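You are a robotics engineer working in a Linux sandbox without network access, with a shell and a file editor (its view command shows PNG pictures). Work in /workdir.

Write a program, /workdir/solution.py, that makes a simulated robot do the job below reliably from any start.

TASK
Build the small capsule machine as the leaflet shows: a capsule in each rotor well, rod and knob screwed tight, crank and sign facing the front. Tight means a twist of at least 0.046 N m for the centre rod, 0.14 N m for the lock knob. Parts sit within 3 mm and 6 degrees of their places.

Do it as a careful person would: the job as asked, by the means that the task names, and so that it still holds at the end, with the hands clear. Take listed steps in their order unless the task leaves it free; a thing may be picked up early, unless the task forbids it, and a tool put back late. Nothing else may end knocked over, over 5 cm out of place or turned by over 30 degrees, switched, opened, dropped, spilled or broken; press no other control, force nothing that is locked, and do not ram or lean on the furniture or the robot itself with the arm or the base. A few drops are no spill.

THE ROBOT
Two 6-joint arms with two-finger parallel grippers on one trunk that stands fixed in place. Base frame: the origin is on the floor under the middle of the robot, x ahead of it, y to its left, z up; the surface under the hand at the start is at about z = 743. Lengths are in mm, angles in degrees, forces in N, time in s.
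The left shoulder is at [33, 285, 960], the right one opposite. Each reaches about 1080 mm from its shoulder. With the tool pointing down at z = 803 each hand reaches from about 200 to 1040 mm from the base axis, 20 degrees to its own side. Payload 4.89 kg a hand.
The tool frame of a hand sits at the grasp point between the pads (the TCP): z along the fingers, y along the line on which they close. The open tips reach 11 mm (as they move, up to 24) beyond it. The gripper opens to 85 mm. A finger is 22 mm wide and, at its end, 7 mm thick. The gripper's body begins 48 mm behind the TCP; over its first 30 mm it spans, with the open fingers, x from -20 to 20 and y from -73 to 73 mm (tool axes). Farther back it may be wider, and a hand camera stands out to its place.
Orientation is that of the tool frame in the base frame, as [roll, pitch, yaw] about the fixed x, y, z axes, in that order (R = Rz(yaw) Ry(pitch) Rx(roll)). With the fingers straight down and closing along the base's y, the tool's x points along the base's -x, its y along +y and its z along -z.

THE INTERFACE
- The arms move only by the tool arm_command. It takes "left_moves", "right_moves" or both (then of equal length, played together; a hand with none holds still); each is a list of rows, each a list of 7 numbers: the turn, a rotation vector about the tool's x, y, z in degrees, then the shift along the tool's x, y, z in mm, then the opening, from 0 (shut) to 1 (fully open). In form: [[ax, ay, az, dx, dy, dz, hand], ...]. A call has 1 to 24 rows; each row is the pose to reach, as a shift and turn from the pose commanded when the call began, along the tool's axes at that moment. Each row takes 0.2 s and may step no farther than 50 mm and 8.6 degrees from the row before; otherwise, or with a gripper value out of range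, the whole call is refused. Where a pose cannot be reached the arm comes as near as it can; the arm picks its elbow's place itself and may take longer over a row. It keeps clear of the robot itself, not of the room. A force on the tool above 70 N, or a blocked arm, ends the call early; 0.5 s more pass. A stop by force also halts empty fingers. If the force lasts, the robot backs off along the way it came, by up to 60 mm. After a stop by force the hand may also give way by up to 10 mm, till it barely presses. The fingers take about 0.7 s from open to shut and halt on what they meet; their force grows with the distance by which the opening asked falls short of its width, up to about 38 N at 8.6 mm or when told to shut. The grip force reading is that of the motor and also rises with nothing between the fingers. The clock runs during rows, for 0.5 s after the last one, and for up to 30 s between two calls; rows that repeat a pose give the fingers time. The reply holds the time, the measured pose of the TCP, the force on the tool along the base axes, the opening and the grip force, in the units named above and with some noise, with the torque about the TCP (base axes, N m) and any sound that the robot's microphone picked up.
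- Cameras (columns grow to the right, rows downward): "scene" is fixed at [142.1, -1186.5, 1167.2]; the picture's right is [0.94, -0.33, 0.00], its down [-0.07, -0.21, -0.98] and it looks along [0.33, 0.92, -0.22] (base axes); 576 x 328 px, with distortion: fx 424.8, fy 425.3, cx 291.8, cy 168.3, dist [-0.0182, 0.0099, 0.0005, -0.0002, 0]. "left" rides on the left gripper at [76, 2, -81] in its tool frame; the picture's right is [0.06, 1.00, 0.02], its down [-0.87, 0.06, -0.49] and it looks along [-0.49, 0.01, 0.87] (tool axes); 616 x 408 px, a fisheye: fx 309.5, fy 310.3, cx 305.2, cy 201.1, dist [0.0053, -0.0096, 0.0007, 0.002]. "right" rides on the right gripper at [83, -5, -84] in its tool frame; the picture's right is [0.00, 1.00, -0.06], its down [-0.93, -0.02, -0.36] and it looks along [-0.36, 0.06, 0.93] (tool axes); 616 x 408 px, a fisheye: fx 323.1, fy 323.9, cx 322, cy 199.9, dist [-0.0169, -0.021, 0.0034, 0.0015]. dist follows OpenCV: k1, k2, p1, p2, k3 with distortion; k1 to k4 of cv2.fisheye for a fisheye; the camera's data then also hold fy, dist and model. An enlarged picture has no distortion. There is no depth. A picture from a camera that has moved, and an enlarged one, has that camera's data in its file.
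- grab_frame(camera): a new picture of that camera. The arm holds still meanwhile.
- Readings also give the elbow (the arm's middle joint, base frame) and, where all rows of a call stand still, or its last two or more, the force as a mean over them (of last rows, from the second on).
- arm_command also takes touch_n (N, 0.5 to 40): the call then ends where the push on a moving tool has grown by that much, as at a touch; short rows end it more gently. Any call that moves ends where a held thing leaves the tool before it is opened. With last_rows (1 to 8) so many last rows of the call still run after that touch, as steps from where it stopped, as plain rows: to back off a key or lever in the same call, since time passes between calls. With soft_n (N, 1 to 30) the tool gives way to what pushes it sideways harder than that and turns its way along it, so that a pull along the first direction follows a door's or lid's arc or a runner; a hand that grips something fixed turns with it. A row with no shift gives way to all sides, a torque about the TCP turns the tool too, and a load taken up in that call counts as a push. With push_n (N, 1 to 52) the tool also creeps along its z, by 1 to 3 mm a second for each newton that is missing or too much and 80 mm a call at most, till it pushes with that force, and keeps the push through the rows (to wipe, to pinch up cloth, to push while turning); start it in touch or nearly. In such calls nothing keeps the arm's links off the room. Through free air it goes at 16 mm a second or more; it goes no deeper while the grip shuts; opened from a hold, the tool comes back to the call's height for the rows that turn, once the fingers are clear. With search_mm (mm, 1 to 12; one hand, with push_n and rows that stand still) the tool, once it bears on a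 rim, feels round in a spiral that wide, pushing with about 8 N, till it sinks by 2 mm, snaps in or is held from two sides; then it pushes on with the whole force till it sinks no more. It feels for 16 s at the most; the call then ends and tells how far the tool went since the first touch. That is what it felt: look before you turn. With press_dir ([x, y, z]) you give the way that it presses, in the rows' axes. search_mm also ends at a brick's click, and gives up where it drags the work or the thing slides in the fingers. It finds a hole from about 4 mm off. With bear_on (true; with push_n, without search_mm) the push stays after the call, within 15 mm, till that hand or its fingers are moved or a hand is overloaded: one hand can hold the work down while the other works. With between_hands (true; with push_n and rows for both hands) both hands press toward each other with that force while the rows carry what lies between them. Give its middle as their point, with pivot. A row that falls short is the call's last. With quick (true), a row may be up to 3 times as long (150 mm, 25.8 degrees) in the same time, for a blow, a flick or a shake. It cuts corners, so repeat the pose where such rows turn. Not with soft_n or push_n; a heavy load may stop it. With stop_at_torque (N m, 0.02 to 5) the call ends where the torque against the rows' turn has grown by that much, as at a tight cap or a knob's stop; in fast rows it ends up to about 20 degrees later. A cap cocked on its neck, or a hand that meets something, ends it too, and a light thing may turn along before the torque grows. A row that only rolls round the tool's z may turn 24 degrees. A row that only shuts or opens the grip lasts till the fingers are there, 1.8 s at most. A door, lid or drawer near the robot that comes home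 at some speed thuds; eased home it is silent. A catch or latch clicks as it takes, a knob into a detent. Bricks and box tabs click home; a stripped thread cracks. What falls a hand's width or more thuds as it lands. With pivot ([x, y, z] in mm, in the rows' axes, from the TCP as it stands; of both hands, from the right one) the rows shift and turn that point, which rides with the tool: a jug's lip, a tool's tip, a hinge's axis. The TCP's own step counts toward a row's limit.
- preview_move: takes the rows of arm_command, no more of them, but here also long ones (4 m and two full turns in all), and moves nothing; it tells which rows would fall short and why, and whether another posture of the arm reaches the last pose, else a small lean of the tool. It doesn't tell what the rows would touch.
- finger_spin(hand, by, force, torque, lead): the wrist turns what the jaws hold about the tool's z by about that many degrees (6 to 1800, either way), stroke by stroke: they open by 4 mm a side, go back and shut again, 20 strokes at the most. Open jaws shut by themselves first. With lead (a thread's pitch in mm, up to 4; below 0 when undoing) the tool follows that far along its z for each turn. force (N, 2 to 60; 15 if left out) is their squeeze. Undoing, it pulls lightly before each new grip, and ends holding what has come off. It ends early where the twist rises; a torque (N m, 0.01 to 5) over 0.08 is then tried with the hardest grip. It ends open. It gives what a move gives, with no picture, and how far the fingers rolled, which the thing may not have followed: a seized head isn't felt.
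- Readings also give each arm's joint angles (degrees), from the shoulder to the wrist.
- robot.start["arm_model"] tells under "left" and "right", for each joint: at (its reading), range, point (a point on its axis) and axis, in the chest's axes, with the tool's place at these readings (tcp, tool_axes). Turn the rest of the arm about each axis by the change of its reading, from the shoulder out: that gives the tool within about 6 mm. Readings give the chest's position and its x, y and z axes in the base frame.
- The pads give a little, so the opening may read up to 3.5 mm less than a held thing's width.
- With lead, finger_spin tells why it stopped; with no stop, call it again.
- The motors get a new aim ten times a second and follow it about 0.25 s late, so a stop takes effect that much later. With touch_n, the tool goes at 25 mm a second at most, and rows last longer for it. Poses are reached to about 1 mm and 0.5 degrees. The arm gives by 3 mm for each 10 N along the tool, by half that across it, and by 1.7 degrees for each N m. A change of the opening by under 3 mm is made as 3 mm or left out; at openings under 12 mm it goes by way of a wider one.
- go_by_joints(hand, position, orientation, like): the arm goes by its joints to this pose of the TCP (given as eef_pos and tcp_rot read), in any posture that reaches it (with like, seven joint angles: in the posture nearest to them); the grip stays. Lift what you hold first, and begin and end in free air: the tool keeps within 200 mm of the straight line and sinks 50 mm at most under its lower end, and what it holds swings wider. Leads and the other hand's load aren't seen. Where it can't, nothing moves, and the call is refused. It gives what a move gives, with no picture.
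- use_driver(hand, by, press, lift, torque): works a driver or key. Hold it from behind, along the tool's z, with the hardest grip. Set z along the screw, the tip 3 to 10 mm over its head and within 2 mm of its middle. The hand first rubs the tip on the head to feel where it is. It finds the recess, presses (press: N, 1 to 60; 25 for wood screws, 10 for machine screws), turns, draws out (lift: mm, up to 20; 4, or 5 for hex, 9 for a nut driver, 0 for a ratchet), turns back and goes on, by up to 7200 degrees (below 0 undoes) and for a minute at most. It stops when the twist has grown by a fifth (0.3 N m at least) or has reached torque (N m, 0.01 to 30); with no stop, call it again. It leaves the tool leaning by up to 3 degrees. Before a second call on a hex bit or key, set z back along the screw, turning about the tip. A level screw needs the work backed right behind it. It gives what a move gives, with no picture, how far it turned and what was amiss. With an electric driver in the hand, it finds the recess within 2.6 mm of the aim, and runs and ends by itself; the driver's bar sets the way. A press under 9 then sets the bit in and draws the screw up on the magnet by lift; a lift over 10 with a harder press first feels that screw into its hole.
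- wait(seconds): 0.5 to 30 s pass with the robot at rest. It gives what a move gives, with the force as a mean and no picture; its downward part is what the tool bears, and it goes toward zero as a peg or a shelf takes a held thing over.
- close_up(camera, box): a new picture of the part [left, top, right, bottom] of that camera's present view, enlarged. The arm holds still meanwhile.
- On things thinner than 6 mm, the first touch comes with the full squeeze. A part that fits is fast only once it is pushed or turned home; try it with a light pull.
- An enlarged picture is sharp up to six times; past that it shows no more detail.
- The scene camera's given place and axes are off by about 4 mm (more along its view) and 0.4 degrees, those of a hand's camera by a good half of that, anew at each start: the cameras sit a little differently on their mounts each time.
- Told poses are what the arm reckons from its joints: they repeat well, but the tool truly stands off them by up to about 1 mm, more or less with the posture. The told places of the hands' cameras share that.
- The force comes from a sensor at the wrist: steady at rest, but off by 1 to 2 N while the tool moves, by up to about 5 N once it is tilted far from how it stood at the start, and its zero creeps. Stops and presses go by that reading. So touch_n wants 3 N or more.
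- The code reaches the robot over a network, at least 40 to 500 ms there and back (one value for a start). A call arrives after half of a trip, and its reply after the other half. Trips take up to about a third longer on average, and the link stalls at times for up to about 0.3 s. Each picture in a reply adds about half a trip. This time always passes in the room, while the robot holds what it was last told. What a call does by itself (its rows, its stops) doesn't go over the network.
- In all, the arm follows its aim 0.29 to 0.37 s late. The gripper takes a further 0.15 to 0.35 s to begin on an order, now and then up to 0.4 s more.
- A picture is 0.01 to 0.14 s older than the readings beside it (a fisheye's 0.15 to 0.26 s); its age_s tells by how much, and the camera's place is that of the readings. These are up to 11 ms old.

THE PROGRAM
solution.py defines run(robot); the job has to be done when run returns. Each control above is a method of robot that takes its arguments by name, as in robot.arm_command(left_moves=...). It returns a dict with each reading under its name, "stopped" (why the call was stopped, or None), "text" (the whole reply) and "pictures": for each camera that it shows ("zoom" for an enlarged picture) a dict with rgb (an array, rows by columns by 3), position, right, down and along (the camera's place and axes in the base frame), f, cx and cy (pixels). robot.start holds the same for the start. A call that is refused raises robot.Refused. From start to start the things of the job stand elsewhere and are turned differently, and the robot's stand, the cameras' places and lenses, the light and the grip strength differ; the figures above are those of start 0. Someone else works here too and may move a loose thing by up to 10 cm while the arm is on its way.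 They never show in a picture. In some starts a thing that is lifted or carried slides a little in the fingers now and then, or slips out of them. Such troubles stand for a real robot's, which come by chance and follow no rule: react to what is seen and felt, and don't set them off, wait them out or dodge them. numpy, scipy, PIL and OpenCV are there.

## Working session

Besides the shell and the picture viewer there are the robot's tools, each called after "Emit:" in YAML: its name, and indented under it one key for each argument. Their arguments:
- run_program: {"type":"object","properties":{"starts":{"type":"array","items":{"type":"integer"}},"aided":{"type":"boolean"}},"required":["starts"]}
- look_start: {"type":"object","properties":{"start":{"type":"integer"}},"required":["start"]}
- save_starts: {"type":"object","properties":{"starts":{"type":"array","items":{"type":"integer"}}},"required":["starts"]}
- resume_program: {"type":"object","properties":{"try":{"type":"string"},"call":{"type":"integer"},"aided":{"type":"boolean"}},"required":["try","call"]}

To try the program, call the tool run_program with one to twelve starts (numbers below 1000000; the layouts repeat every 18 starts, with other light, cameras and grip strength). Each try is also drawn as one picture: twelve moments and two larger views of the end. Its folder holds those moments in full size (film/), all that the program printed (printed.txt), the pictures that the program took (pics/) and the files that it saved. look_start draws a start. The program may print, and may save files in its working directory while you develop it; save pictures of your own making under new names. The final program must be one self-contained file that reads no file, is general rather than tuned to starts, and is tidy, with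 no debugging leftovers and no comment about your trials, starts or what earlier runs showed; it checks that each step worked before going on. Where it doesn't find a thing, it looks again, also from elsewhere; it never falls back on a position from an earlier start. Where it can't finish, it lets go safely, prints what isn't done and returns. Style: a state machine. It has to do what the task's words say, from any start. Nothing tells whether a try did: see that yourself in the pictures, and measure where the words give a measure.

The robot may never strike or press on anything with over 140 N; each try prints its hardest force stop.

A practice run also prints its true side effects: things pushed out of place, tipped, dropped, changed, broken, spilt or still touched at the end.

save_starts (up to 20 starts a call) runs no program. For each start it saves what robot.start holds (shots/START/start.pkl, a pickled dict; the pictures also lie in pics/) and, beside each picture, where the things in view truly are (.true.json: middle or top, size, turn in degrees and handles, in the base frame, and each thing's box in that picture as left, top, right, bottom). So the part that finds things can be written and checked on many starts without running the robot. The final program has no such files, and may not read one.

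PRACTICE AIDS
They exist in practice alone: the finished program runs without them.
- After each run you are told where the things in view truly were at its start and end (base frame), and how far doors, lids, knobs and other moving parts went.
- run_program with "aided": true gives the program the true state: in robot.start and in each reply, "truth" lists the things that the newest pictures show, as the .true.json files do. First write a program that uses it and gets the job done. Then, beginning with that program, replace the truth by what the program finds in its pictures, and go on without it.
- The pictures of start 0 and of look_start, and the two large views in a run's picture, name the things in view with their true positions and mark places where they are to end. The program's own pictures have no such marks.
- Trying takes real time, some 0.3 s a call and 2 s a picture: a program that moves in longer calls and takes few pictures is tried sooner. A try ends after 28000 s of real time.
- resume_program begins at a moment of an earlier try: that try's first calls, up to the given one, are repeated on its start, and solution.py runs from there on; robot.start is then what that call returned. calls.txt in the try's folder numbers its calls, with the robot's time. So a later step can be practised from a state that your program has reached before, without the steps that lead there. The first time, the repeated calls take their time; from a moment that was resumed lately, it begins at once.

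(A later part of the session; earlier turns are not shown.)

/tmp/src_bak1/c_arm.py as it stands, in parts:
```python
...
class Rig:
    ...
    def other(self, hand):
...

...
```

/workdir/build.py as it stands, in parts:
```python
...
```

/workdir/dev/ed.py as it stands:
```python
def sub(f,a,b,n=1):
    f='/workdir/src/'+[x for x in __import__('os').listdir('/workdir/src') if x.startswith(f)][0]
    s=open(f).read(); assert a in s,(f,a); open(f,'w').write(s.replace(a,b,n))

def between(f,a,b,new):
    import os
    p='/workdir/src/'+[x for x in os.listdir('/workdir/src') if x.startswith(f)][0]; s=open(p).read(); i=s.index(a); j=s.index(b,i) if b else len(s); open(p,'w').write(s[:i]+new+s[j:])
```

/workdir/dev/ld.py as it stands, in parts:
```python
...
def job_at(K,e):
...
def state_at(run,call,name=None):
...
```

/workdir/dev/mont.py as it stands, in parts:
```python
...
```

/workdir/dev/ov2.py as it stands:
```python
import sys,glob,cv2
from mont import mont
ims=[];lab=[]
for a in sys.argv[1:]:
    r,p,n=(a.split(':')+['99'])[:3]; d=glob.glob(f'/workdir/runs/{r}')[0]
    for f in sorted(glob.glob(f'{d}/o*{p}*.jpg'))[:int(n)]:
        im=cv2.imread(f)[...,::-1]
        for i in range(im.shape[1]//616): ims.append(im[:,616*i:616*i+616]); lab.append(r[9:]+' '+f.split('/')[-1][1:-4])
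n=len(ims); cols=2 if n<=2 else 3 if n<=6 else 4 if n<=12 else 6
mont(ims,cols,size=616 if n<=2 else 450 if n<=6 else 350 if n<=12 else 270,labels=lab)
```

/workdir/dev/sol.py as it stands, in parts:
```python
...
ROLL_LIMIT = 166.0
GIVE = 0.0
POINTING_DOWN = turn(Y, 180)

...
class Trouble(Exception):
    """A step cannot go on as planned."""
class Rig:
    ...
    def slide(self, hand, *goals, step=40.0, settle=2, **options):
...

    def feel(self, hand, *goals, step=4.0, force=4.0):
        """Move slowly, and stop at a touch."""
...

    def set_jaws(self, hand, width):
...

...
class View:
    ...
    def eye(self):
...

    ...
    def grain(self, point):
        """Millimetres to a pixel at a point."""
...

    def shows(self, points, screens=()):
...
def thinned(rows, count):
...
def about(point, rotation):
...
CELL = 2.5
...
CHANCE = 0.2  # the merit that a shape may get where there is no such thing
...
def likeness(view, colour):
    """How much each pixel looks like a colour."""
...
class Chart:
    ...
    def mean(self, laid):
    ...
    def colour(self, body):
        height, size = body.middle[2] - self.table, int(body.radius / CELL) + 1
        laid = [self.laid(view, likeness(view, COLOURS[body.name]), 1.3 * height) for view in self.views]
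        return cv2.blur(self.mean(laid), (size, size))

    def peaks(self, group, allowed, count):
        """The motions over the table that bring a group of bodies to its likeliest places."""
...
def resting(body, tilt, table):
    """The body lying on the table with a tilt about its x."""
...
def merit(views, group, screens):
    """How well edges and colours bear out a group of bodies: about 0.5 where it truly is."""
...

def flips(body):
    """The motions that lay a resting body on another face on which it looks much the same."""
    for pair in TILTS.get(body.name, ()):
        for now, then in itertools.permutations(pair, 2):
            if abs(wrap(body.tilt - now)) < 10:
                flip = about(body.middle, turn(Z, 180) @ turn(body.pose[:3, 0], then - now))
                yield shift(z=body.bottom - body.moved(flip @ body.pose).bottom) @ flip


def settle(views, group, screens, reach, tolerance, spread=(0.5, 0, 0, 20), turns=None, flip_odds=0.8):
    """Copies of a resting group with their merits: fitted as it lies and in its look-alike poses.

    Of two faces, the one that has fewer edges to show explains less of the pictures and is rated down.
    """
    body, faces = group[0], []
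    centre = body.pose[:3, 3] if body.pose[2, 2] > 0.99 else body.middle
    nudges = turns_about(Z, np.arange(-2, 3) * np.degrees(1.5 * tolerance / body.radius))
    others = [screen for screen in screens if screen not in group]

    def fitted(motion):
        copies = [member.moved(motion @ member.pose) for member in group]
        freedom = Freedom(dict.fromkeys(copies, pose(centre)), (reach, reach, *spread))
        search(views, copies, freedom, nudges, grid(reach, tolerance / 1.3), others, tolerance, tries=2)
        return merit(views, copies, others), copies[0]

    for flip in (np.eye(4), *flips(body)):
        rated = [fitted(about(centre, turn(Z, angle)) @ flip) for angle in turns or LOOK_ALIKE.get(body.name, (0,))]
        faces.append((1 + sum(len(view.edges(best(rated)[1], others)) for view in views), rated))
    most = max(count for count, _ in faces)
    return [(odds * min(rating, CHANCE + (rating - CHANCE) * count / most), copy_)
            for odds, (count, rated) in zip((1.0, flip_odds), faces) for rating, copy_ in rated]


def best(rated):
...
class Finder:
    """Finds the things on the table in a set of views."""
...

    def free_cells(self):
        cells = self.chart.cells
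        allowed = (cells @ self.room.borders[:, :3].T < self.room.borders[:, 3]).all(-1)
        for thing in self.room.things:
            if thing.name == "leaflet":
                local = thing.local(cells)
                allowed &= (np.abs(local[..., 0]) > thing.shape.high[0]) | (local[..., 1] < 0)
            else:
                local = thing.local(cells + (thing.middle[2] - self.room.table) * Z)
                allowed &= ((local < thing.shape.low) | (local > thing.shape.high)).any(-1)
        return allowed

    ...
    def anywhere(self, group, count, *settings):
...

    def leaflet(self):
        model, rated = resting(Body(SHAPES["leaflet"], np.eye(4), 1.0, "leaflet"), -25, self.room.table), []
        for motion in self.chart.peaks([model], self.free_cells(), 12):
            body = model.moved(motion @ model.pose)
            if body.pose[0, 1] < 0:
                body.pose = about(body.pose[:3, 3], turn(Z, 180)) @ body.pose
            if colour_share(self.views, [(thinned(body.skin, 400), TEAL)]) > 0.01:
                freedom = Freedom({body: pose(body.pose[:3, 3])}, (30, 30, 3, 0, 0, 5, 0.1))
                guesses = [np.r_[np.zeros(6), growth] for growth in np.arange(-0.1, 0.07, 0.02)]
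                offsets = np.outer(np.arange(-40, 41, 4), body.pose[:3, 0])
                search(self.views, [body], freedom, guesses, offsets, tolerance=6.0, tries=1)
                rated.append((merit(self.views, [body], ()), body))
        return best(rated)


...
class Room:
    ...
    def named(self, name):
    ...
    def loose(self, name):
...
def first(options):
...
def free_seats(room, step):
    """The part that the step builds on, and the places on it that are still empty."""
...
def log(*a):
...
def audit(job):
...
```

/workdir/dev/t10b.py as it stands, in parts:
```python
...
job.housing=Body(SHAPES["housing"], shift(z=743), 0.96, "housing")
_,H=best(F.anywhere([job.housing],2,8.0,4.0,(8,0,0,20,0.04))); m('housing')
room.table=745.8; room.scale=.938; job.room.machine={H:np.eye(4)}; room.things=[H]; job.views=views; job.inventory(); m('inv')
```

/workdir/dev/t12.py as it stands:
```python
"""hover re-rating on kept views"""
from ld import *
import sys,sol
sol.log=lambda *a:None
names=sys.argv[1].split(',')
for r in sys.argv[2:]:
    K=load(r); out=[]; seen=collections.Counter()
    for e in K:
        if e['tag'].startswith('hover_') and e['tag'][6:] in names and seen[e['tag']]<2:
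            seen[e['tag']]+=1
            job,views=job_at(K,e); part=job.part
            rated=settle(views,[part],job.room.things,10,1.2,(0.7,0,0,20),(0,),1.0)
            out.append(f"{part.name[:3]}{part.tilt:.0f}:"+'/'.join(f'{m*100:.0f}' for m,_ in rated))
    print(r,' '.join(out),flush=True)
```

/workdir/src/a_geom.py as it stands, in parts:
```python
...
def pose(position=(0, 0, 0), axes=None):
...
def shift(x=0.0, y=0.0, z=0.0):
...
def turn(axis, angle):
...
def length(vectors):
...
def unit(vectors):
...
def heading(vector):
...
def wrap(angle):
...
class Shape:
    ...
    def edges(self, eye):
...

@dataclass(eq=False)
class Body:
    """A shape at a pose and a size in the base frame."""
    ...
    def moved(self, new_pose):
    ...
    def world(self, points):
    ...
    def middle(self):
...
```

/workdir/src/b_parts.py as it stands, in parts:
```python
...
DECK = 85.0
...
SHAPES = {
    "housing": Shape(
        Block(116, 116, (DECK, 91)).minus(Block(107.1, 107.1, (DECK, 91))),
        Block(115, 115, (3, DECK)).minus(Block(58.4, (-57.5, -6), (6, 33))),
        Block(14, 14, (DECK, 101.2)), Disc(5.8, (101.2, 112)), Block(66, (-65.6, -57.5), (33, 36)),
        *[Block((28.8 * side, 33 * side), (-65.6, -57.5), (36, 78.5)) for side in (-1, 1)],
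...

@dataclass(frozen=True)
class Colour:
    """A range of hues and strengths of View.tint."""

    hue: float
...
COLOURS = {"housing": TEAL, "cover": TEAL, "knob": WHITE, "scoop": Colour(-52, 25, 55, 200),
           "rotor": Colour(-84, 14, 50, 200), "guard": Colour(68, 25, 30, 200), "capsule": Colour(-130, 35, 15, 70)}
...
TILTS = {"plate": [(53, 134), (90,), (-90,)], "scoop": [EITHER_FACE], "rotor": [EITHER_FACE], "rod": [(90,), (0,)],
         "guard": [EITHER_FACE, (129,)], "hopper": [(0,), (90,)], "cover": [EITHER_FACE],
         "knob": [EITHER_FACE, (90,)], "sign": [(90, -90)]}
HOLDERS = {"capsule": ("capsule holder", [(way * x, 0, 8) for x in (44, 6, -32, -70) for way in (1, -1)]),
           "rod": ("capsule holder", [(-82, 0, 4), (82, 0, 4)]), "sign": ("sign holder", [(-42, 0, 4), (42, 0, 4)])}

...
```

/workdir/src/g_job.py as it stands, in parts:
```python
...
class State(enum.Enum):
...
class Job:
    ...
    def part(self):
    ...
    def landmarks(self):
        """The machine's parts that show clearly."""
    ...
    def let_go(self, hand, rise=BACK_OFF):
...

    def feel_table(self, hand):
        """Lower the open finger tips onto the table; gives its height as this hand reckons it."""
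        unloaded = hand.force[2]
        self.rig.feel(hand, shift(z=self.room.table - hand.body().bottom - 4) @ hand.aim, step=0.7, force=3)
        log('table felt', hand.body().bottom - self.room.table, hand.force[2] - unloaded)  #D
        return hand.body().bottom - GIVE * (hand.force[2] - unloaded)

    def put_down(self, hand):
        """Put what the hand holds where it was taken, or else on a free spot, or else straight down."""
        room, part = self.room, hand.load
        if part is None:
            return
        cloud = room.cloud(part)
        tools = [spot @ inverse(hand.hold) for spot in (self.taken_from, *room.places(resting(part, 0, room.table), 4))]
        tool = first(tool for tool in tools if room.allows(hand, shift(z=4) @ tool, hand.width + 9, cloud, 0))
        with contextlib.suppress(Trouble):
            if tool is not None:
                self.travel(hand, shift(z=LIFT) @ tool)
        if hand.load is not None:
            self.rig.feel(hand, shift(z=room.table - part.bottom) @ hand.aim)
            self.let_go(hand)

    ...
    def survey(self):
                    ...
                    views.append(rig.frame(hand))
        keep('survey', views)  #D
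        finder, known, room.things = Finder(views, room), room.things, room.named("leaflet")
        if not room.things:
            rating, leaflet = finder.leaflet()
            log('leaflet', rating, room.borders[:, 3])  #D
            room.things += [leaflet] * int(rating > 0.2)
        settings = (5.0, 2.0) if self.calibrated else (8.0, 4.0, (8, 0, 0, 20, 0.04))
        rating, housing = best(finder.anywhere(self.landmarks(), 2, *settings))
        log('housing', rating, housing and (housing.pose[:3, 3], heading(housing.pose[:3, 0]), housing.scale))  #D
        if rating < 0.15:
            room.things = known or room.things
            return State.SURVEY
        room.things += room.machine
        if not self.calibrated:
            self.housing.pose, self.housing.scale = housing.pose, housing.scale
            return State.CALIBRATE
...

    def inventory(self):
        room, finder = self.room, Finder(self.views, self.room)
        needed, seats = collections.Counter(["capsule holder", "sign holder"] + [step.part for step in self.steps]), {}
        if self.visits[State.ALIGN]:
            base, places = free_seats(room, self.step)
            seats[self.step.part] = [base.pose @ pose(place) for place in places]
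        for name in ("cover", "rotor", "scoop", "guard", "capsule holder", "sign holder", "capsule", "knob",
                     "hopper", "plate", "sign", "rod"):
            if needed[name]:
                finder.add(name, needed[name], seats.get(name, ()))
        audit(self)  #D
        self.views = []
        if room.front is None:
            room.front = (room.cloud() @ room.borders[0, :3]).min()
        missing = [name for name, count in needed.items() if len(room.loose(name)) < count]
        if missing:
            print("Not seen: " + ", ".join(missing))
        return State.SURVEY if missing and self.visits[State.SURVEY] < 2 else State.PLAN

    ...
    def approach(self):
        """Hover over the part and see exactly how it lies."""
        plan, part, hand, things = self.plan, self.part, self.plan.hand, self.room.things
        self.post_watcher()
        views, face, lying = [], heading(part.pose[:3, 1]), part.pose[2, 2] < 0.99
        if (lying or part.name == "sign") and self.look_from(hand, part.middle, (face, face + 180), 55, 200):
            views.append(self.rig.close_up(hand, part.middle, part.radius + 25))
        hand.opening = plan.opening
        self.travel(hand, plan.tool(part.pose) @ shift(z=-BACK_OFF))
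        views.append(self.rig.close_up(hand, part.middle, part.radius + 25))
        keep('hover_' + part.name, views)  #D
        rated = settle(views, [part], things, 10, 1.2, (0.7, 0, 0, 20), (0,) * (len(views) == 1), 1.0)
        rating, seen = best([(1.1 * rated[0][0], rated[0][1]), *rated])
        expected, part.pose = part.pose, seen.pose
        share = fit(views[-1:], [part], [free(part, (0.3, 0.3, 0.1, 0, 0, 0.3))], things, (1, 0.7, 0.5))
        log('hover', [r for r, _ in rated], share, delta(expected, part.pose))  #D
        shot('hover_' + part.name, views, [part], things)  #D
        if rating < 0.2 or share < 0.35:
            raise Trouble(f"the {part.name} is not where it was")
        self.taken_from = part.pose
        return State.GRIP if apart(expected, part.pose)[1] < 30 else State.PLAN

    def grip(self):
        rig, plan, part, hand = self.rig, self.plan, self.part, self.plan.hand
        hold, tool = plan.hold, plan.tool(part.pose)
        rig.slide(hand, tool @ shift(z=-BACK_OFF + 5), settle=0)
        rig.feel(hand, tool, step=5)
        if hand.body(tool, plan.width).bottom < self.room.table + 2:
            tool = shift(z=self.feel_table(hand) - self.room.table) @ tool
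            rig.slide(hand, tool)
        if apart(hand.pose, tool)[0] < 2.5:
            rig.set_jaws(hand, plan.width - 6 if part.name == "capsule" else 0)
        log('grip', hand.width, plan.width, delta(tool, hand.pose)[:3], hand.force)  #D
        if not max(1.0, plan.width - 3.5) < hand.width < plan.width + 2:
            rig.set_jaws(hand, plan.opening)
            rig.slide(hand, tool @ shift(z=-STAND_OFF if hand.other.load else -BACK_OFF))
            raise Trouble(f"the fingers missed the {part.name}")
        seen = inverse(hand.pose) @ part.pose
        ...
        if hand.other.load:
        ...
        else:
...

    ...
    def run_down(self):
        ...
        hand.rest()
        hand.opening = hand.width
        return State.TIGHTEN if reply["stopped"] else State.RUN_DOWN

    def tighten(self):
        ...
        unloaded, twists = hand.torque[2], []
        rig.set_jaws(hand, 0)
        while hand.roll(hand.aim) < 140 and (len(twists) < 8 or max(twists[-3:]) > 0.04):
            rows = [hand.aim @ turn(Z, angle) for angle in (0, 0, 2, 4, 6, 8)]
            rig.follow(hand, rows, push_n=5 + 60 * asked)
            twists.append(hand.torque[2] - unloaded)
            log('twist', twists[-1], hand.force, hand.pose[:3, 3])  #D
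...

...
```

```bash
cd /workdir/dev; export OMP_NUM_THREADS=1; python3 - <<'E'
from ed import *
sub('a_','''@dataclass(eq=False)
class Body:''','''class Wireframe:
    """A shape's edges as a screen: it hides the points that show close to them."""

    def __init__(self, shape):
        self.shape, self.middle, self.radius = shape, shape.middle, shape.radius + 5

    def hides(self, points, eye):
        rays = KDTree(unit(self.shape.edges(eye)[:, :3] - eye))
        return rays.query(unit(points - eye))[0] * length(points - eye) < 3.5


@dataclass(eq=False)
class Body:''')
sub('b_','HOLDERS = ','''# The level tops on which a part may land, and the places of parts in their holders.
TOPS = {"capsule holder": 16, "sign holder": 16, "housing": DECK, "rotor": 12, "cover": 10}
HOLDERS = ''')
sub('b_','''"sign": [(90, -90)]}
''','''"sign": [(90, -90)]}

''')
sub('e_','''        height, size = body.middle[2] - self.table, int(body.radius / CELL) + 1
        laid = [self.laid(view, likeness(view, COLOURS[body.name]), 1.3 * height) for view in self.views]''','''        height, size = 1.3 * body.middle[2] - 0.3 * body.bottom - self.table, int(body.radius / CELL) + 1
        laid = [self.laid(view, likeness(view, COLOURS[body.name]), height) for view in self.views]''')
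sub('e_','''    body, faces = group[0], []
    centre = body.pose[:3, 3] if body.pose[2, 2] > 0.99 else body.middle
''','''    body, faces = group[0], []
    centre = body.world((body.shape.solids[0].low + body.shape.solids[0].high) / 2)
    centre[2] = body.bottom
''')
between('e_','    def free_cells(self','    def leaflet(self','''    def footprint(self, thing):
        local = thing.local(self.chart.cells + (thing.middle[2] - self.room.table) * Z)
        return ((local > thing.shape.low) & (local < thing.shape.high)).all(-1)

    def free_cells(self):
        cells = self.chart.cells
        allowed = (cells @ self.room.borders[:, :3].T < self.room.borders[:, 3]).all(-1)
        for thing in self.room.things:
            if thing.name == "leaflet":
                local = thing.local(cells)
                allowed &= (np.abs(local[..., 0]) > thing.shape.high[0]) | (local[..., 1] < 0)
            else:
                allowed &= ~self.footprint(thing)
        return allowed

    def views_of(self, body):
        views = [view for view in self.views if view.shows(thinned(body.skin, 30), self.room.things).mean() > 0.4]
        return sorted(views, key=lambda view: view.grain(body.middle))[:4]

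    def rate(self, group, *settings):
        return best(settle(self.views_of(group[0]), group, self.room.things, *(settings or (5.0, 2.0))))

    def within(self, cells, group, count, *settings):
        return [self.rate([body.moved(motion @ body.pose) for body in group], *settings)
                for motion in self.chart.peaks(group, cells, count)]

    def lying(self, model, cells, height, count):
        """Where the model may lie on a level top, rated by the edges that no known thing accounts for."""
        screens = self.room.things + [replace(thing, shape=Wireframe(thing.shape)) for thing in self.room.things]
        return [(min(rating, merit(self.views_of(body), [body], screens)) * (0.85 if rank else 1), body)
                for rank, tilts in enumerate(TILTS.get(model.name, [(0,)]))
                for rating, body in self.within(cells, [resting(model, tilts[0], height)], count)]

    def add(self, name, count, lost=False, seats=()):
        """Add up to so many things of a kind to the room; one that was lost may also lie on another or on a seat."""
        room, (holder, places) = self.room, HOLDERS.get(name, ("", ()))
        model = Body(SHAPES[name], np.eye(4), room.scale, name)
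        wanted = len(room.named(name)) + count
        slots = [thing.pose @ pose(np.array(place) * thing.scale) for thing in room.named(holder) for place in places]
        rated = [self.rate([model.moved(slot)], 3.0, 2.0) for slot in (*slots, *seats)]

        def accept(least):
            for rating, body in sorted(rated, key=lambda entry: -entry[0]):
                known = room.named(name)
                if rating > least and len(known) < wanted and all(length(body.middle - k.middle) > 20 for k in known):
                    room.things.append(body)
            return len(room.named(name)) == wanted

        least = 0.17 if name == "rod" else 0.25
        if lost or not accept(least):
            rated += self.lying(model, self.free_cells(), room.table, count + 1 + 2 * lost)
            for thing in [thing for thing in room.things if lost and thing.name in TOPS]:
                rated += self.lying(model, self.footprint(thing), thing.world(TOPS[thing.name] * Z)[2], 1)
            accept(least)
        log('find', name, sorted((round(m, 2), round(b.tilt), round(b.bottom - room.table)) for m, b in rated)[::-1][:count + 3])  #D

''')
sub('g_','finder.anywhere(self.landmarks(), 2, *settings)','finder.within(finder.free_cells(), self.landmarks(), 2, *settings)')
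between('g_','    def inventory(self','        audit(self)','''    def inventory(self):
        room, finder = self.room, Finder(self.views, self.room)
        needed = collections.Counter(KIT) - collections.Counter(body.name for body in room.machine)
        lost = self.part.name if self.visits[State.GRIP] else None
        for name in sorted(needed, key=lambda name: name == lost):
            base, places = free_seats(room, self.step) if name == lost and self.visits[State.ALIGN] else (None, ())
            finder.add(name, needed[name], name == lost, [base.pose @ pose(place) for place in places])
''')
sub('b_','''

@dataclass(frozen=True)
class Colour''','''
# How many there are of each loose thing, the easiest to find first.
KIT = {"cover": 1, "rotor": 1, "scoop": 1, "guard": 1, "capsule holder": 1, "sign holder": 1, "capsule": 4, "knob": 1,
       "hopper": 1, "plate": 1, "sign": 1, "rod": 1}


@dataclass(frozen=True)
class Colour''')
between('g_','    def feel_table','    def put_down','')
sub('c_','GIVE = 0.0\n','')
sub('g_','''        if hand.body(tool, plan.width).bottom < self.room.table + 2:
            tool = shift(z=self.feel_table(hand) - self.room.table) @ tool
            rig.slide(hand, tool)
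''','''        if hand.body(tool, plan.width).bottom < part.bottom + 2 and not hand.other.load:
            if rig.feel(hand, shift(z=part.bottom - 3 - hand.body().bottom) @ hand.aim, step=0.7, force=3):
                tool = shift(z=min(2.0, hand.body().bottom - part.bottom)) @ tool
            rig.feel(hand, tool)
''')
sub('g_','''    def grip(self):
''','''    def grip(self):
        """Shut the fingers on the part and lift it; for a thin part, first feel for what it lies on."""
''')
sub('g_','''        rig.set_jaws(hand, 0)
        while''','''        rig.set_jaws(hand, 0)
        if abs(hand.width - plan.width) > 3.5:
            self.let_go(hand)
            raise Trouble(f"the {self.part.name} is not on its thread")
        while''')
sub('g_','''        hand.opening = hand.width
        return State.TIGHTEN''','''        hand.opening = plan.width + 8
        return State.TIGHTEN''')
E
sed -i 's/F.anywhere(/F.within(F.free_cells(),/' t6.py t10b.py
cd ..; python3 build.py offline; cd dev; cat > t16.py <<'E'
"""inventory on later surveys"""
from ld import *
import sys,sol
sol.audit=lambda j:None
for a in sys.argv[1:]:
    r,c=a.split(':'); c=int(c)
    job,K=state_at(r,c,'INVENTORY'); e=[e for e in K if e['tag']=='survey' and e['call']==c][0]
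    _,job.views=job_at(K,e); name=job.part.name
    sol.log=lambda *x:print(a,*map(sol._fmt,x)) if x[1]==name else None
    t=time.time(); job.inventory()
    print([(b.middle.round(),round(b.tilt),round(heading(b.pose[:3,0]))) for b in job.room.loose(name)],len(job.room.things),round(time.time()-t),[l.split('truth')[1].strip()[:200] for l in open(f'/workdir/runs/{r}/log.txt') if l.split()[0]==str(c) and 'truth' in l],flush=True)
E
(python3 t16.py 016_start8:80 016_start8:110 016_start7:61 016_start7:86 016_start0:64 016_start0:140 > /tmp/a.txt 2>&1) & python3 t16.py 016_start16:153 016_start16:174 016_start16:201 016_start12:158 016_start9:115 016_start0:102; wait; cat /tmp/a.txt
```

```text
016_start16:153 find sign ((0.680 90 16) (0.250 0 4) (0.220 -90 0) (0.190 90 0))
[(array([ 416., -428.,  763.]), 90, -97)] 17 25 ['((r sign (417.0 -428.0 763.0) 90 83.0))']
016_start16:174 find sign ((0.700 90 16) (0.300 -90 0) (0.240 90 0) (0.230 90 1))
[(array([ 416., -428.,  763.]), 90, -96)] 17 29 ['((r sign (417.0 -428.0 763.0) 90 83.0))']
016_start16:201 find sign ((0.640 90 15) (0.270 -90 0) (0.250 90 0) (0.230 90 0))
[(array([ 416., -429.,  762.]), 90, -97)] 17 26 ['((r sign (417.0 -428.0 763.0) 90 83.0))']
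016_start12:158 find capsule ((0.530 0 0) (0.460 0 7) (0.380 0 15) (0.310 0 0) (0.200 0 7) (0.160 0 0))
[(array([477., 265., 749.]), 0, -144), (array([533., 189., 756.]), 0, 77), (array([1023., -544.,  749.]), 0, 51)] 17 36 ['((apsule (477.0 266.0 749.0) 0 112.0) (apsule (612.0 21.0 833.0) 4 167.0) (apsule (534.0 191.0 758.0) 179 159.0) (apsule (1024.0 -541.0 749.0) 64 40.0))']
016_start9:115 find capsule ((0.550 0 0) (0.430 0 8) (0.400 0 8) (0.360 0 8) (0.340 0 15) (0.090 0 8) (0.070 0 80))
[(array([704., -99., 747.]), 0, -25), (array([796., 142., 755.]), 0, 83), (array([791., 107., 755.]), 0, 85), (array([804., 209., 755.]), 0, 81)] 17 32 ['((apsule (804.0 214.0 755.0) 0 -71.0) (apsule (703.0 -98.0 748.0) 42 -176.0) (apsule (795.0 143.0 755.0) 0 -81.0) (apsule (791.0 107.0 755.0) 0 -136.0))']
016_start0:102 find plate ((0.330 -90 1) (0.290 53 0) (0.280 53 0) (0.240 90 0))
[(array([493., -31., 754.]), -90, 104)] 17 55 ['(( plate (493.0 -30.0 754.0) 90 104.0))']
016_start8:80 find rod ((0.410 90 0) (0.200 90 0) (0.180 90 14) (0.160 90 0))
[(array([645., -23., 744.]), 90, 92)] 17 33 ['((re rod (646.0 -23.0 745.0) 90 -89.0))']
016_start8:110 find rod ((0.380 90 0) (0.280 90 0) (0.260 90 0) (0.080 90 12))
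[(array([645., -23., 744.]), 90, 91)] 17 37 ['((re rod (646.0 -23.0 745.0) 90 -89.0))']
016_start7:61 find rod ((0.410 90 0) (0.350 90 0) (0.230 90 0) (0.190 90 0))
[(array([635.,  24., 744.]), 90, -13)] 17 41 ['((re rod (636.0 37.0 744.0) 90 -13.0))']
016_start7:86 find rod ((0.250 90 0) (0.150 90 0) (0.140 90 0) (0.130 90 10))
[(array([717., 189., 743.]), 90, 7)] 17 42 ['((re rod (636.0 37.0 744.0) 90 -13.0))']
016_start0:64 find plate ((0.390 -90 0) (0.340 53 -1) (0.340 53 -1) (0.290 90 -1))
[(array([ 576., -279.,  753.]), -90, -103)] 17 55 ['(( plate (575.0 -278.0 754.0) 90 -102.0))']
016_start0:140 find plate ((0.330 134 1) (0.250 53 0) (0.250 53 0) (0.240 53 0))
[(array([510., -10., 756.]), 134, 163)] 17 53 ['(( plate (510.0 -10.0 756.0) 137 165.0))']
```

```bash
cd /workdir/dev; export OMP_NUM_THREADS=1; python3 - <<'E'
from ed import *
between('e_','def flips(','    """Copies of a resting','''def flips(body, any_face):
    """The motions that lay a resting body on any other face, or only on one on which it looks much the same."""
    pairs = TILTS.get(body.name, ())
    for tilts in [sum(pairs, ())] if any_face else pairs:
        for now, then in itertools.permutations(tilts, 2):
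            if abs(wrap(body.tilt - now)) < 10:
                flip = about(body.middle, turn(Z, 180) @ turn(body.pose[:3, 0], then - now))
                yield shift(z=body.bottom - body.moved(flip @ body.pose).bottom) @ flip


def settle(views, group, screens, reach, tolerance, spread=(0.5, 0, 0, 20), turns=None, flip_odds=0.8, any_face=False):
''')
sub('e_','*flips(body)):','*flips(body, any_face)):')
sub('e_','''    return [(odds * min(rating, CHANCE + (rating - CHANCE) * count / most), copy_)
            for odds, (count, rated) in zip((1.0, flip_odds), faces) for rating, copy_ in rated]''','''    return [((flip_odds if face else 1) * min(rating, CHANCE + (rating - CHANCE) * count / most), candidate)
            for face, (count, rated) in enumerate(faces) for rating, candidate in rated]''')
sub('g_','(0,) * (len(views) == 1), 1.0)','(0,) * (len(views) == 1), 1.0,\n                       any_face=lying and self.visits[State.GRIP] > 0)')
E
cd ..; python3 build.py offline; cd dev; sed -e 's/(0,),1.0)/(),1.0,True)/; s/seen\[e\[.tag.\]\]<2/True/' t12.py > t12b.py; (python3 t12b.py plate 016_start0 015_start96 015_start107 > /tmp/a.txt)& python3 t12b.py rod 016_start7;  python3 t12b.py plate 014_start76 013_start59;  wait; cat /tmp/a.txt; python3 ov2.py 016_start0:069_hover 016_start0:078_over 016_start0:177_over 016_start7:169_over
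```

```text
016_start7 rod-0:43/43/13/6 rod90:41/32/29/29 rod90:40/33/14/18 rod90:40/36/22/27 rod90:41/40/20/26
014_start76 pla53:46/13/18/7/36/11/17/5/19/18/25/17/31/19/30/19
013_start59 pla53:48/13/18/8/35/11/16/7/18/16/23/16/25/14/24/15
016_start0 pla53:47/17/19/16/44/16/17/13/19/22/26/20/25/11/21/13 pla-90:59/35/45/35/29/24/23/25/21/22/28/21/29/29/29/30 pla-90:60/35/47/31/22/24/28/22/25/14/23/23/30/27/30/27 pla53:36/14/17/10/42/11/19/10/24/27/26/27/23/17/23/17 pla134:42/21/22/19/39/23/23/21/28/27/28/27/28/20/27/20
015_start96 pla53:44/23/24/24/42/22/22/23/31/27/31/27/22/18/22/18
015_start107 pla53:48/6/17/12/40/4/16/10/19/16/20/16/26/15/26/17
```

View /workdir/pics/m.png

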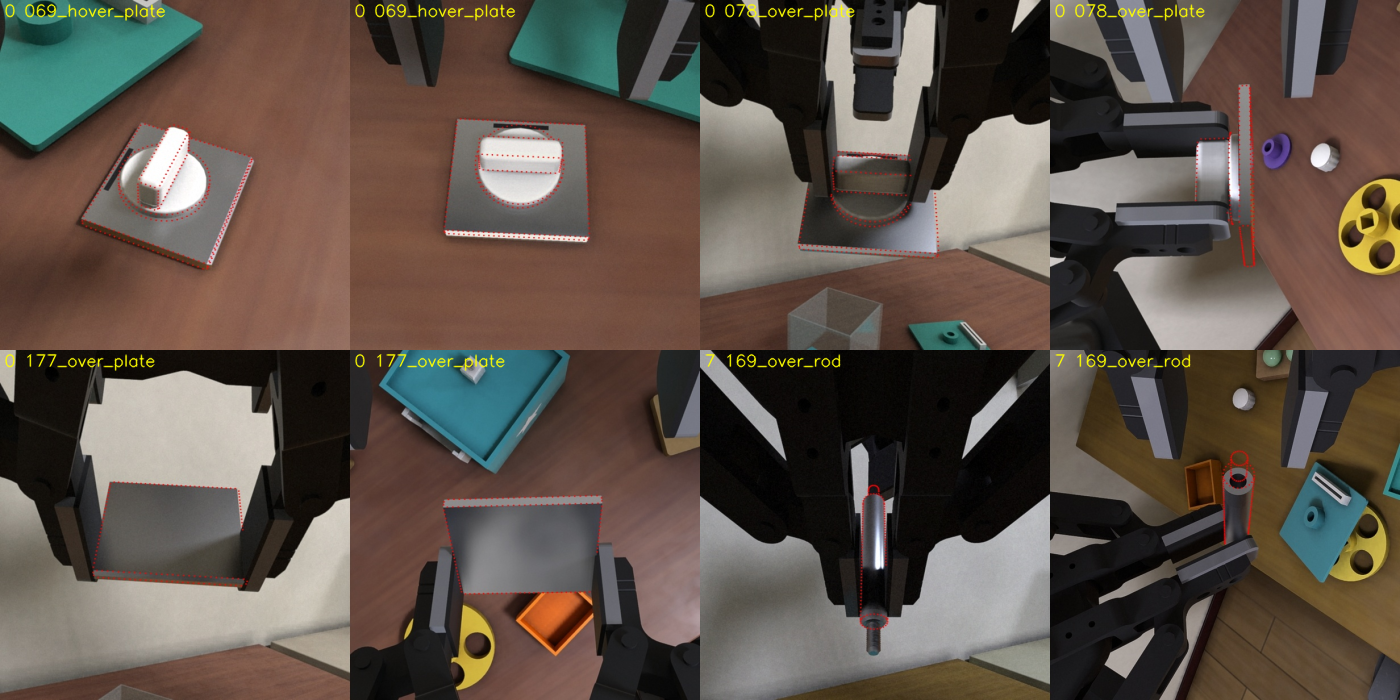

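```bash
cd /workdir && ls && ls src dev runs && wc -l src/* && cat build.py
```

```text
build.py
dev
pics
runs
shots
solution.py
src
start0
dev:
base0.py
data.py
ed.py
f.sh
keys.py
ld.py
lg.sh
m1.py
m2.py
m3.py
m4.py
meas.py
mont.py
ov.py
ov2.py
p1.pkl
p3.pkl
sol.py
t1.py
t10.py
t10b.py
t11.py
t12.py
t12b.py
t13.py
t14.py
t15.py
t16.py
t2.py
t3.py
t4.py
t5.py
t6.py
t7.py
t8.py
t9.py
t_plan.py
tab.py
x_drop.py
x_screw.py
x_survey.py

runs:
002_start1
003_start1
004_start1
006_start1
007_start1
008_start12
008_start7
009_start12
009_start7
010_start12
011_start12
012_start36
012_start37
012_start38
012_start39
012_start40
012_start41
012_start42
012_start44
012_start45
012_start46
012_start47
012_start49
013_start54
013_start56
013_start59
013_start61
014_start73
014_start75
014_start76
014_start80
014_start81
014_start82
014_start83
014_start84
014_start85
014_start86
014_start87
014_start88
015_start103
015_start104
015_start107
015_start93
015_start96
015_start98
016_start0
016_start12
016_start16
016_start7
016_start8
016_start9

src:
a_geom.py
b_parts.py
c_arm.py
d_vision.py
e_find.py
f_room.py
g_job.py
z_dev.py
   331 src/a_geom.py
   160 src/b_parts.py
   213 src/c_arm.py
   277 src/d_vision.py
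   253 src/e_find.py
   377 src/f_room.py
   542 src/g_job.py
    98 src/z_dev.py
  2251 total
"""build.py [final | offline | only=a,b | resume=RUNDIR:CALL | extra=FILE]: joins src/ into solution.py (and dev/sol.py)."""
import glob,sys,pickle,zlib,base64
fs=sorted(glob.glob('/workdir/src/[a-y]_*.py')); src=''.join(open(f).read() for f in fs)
opt=dict(a.split('=') for a in sys.argv if '=' in a); resume=None
if 'resume' in opt:
    d,n=opt['resume'].split(':'); d=glob.glob(f'/workdir/runs/{d}*')[0]
    st=[s for s in pickle.load(open(d+'/states.pkl','rb')) if s[0]==int(n)][0]; print('resume',d,st[:2])
    resume=base64.b64encode(zlib.compress(pickle.dumps((pickle.load(open(d+'/keep.pkl','rb'))[0],st[0],st[2])))).decode()
dev=src+f"\nONLY = {opt['only'].split(',') if 'only' in opt else None}\nRESUME = {resume!r}\n"+open('/workdir/src/z_dev.py').read()
open('/workdir/dev/sol.py','w').write(dev)
if 'extra' in opt: dev+=open(opt['extra']).read()
if 'final' in sys.argv: out=''.join(l for l in src.splitlines(True) if not l.rstrip().endswith('#D'))
else: out=dev
if 'offline' not in sys.argv: open('/workdir/solution.py','w').write(out)
compile(out,'solution.py','exec')
```

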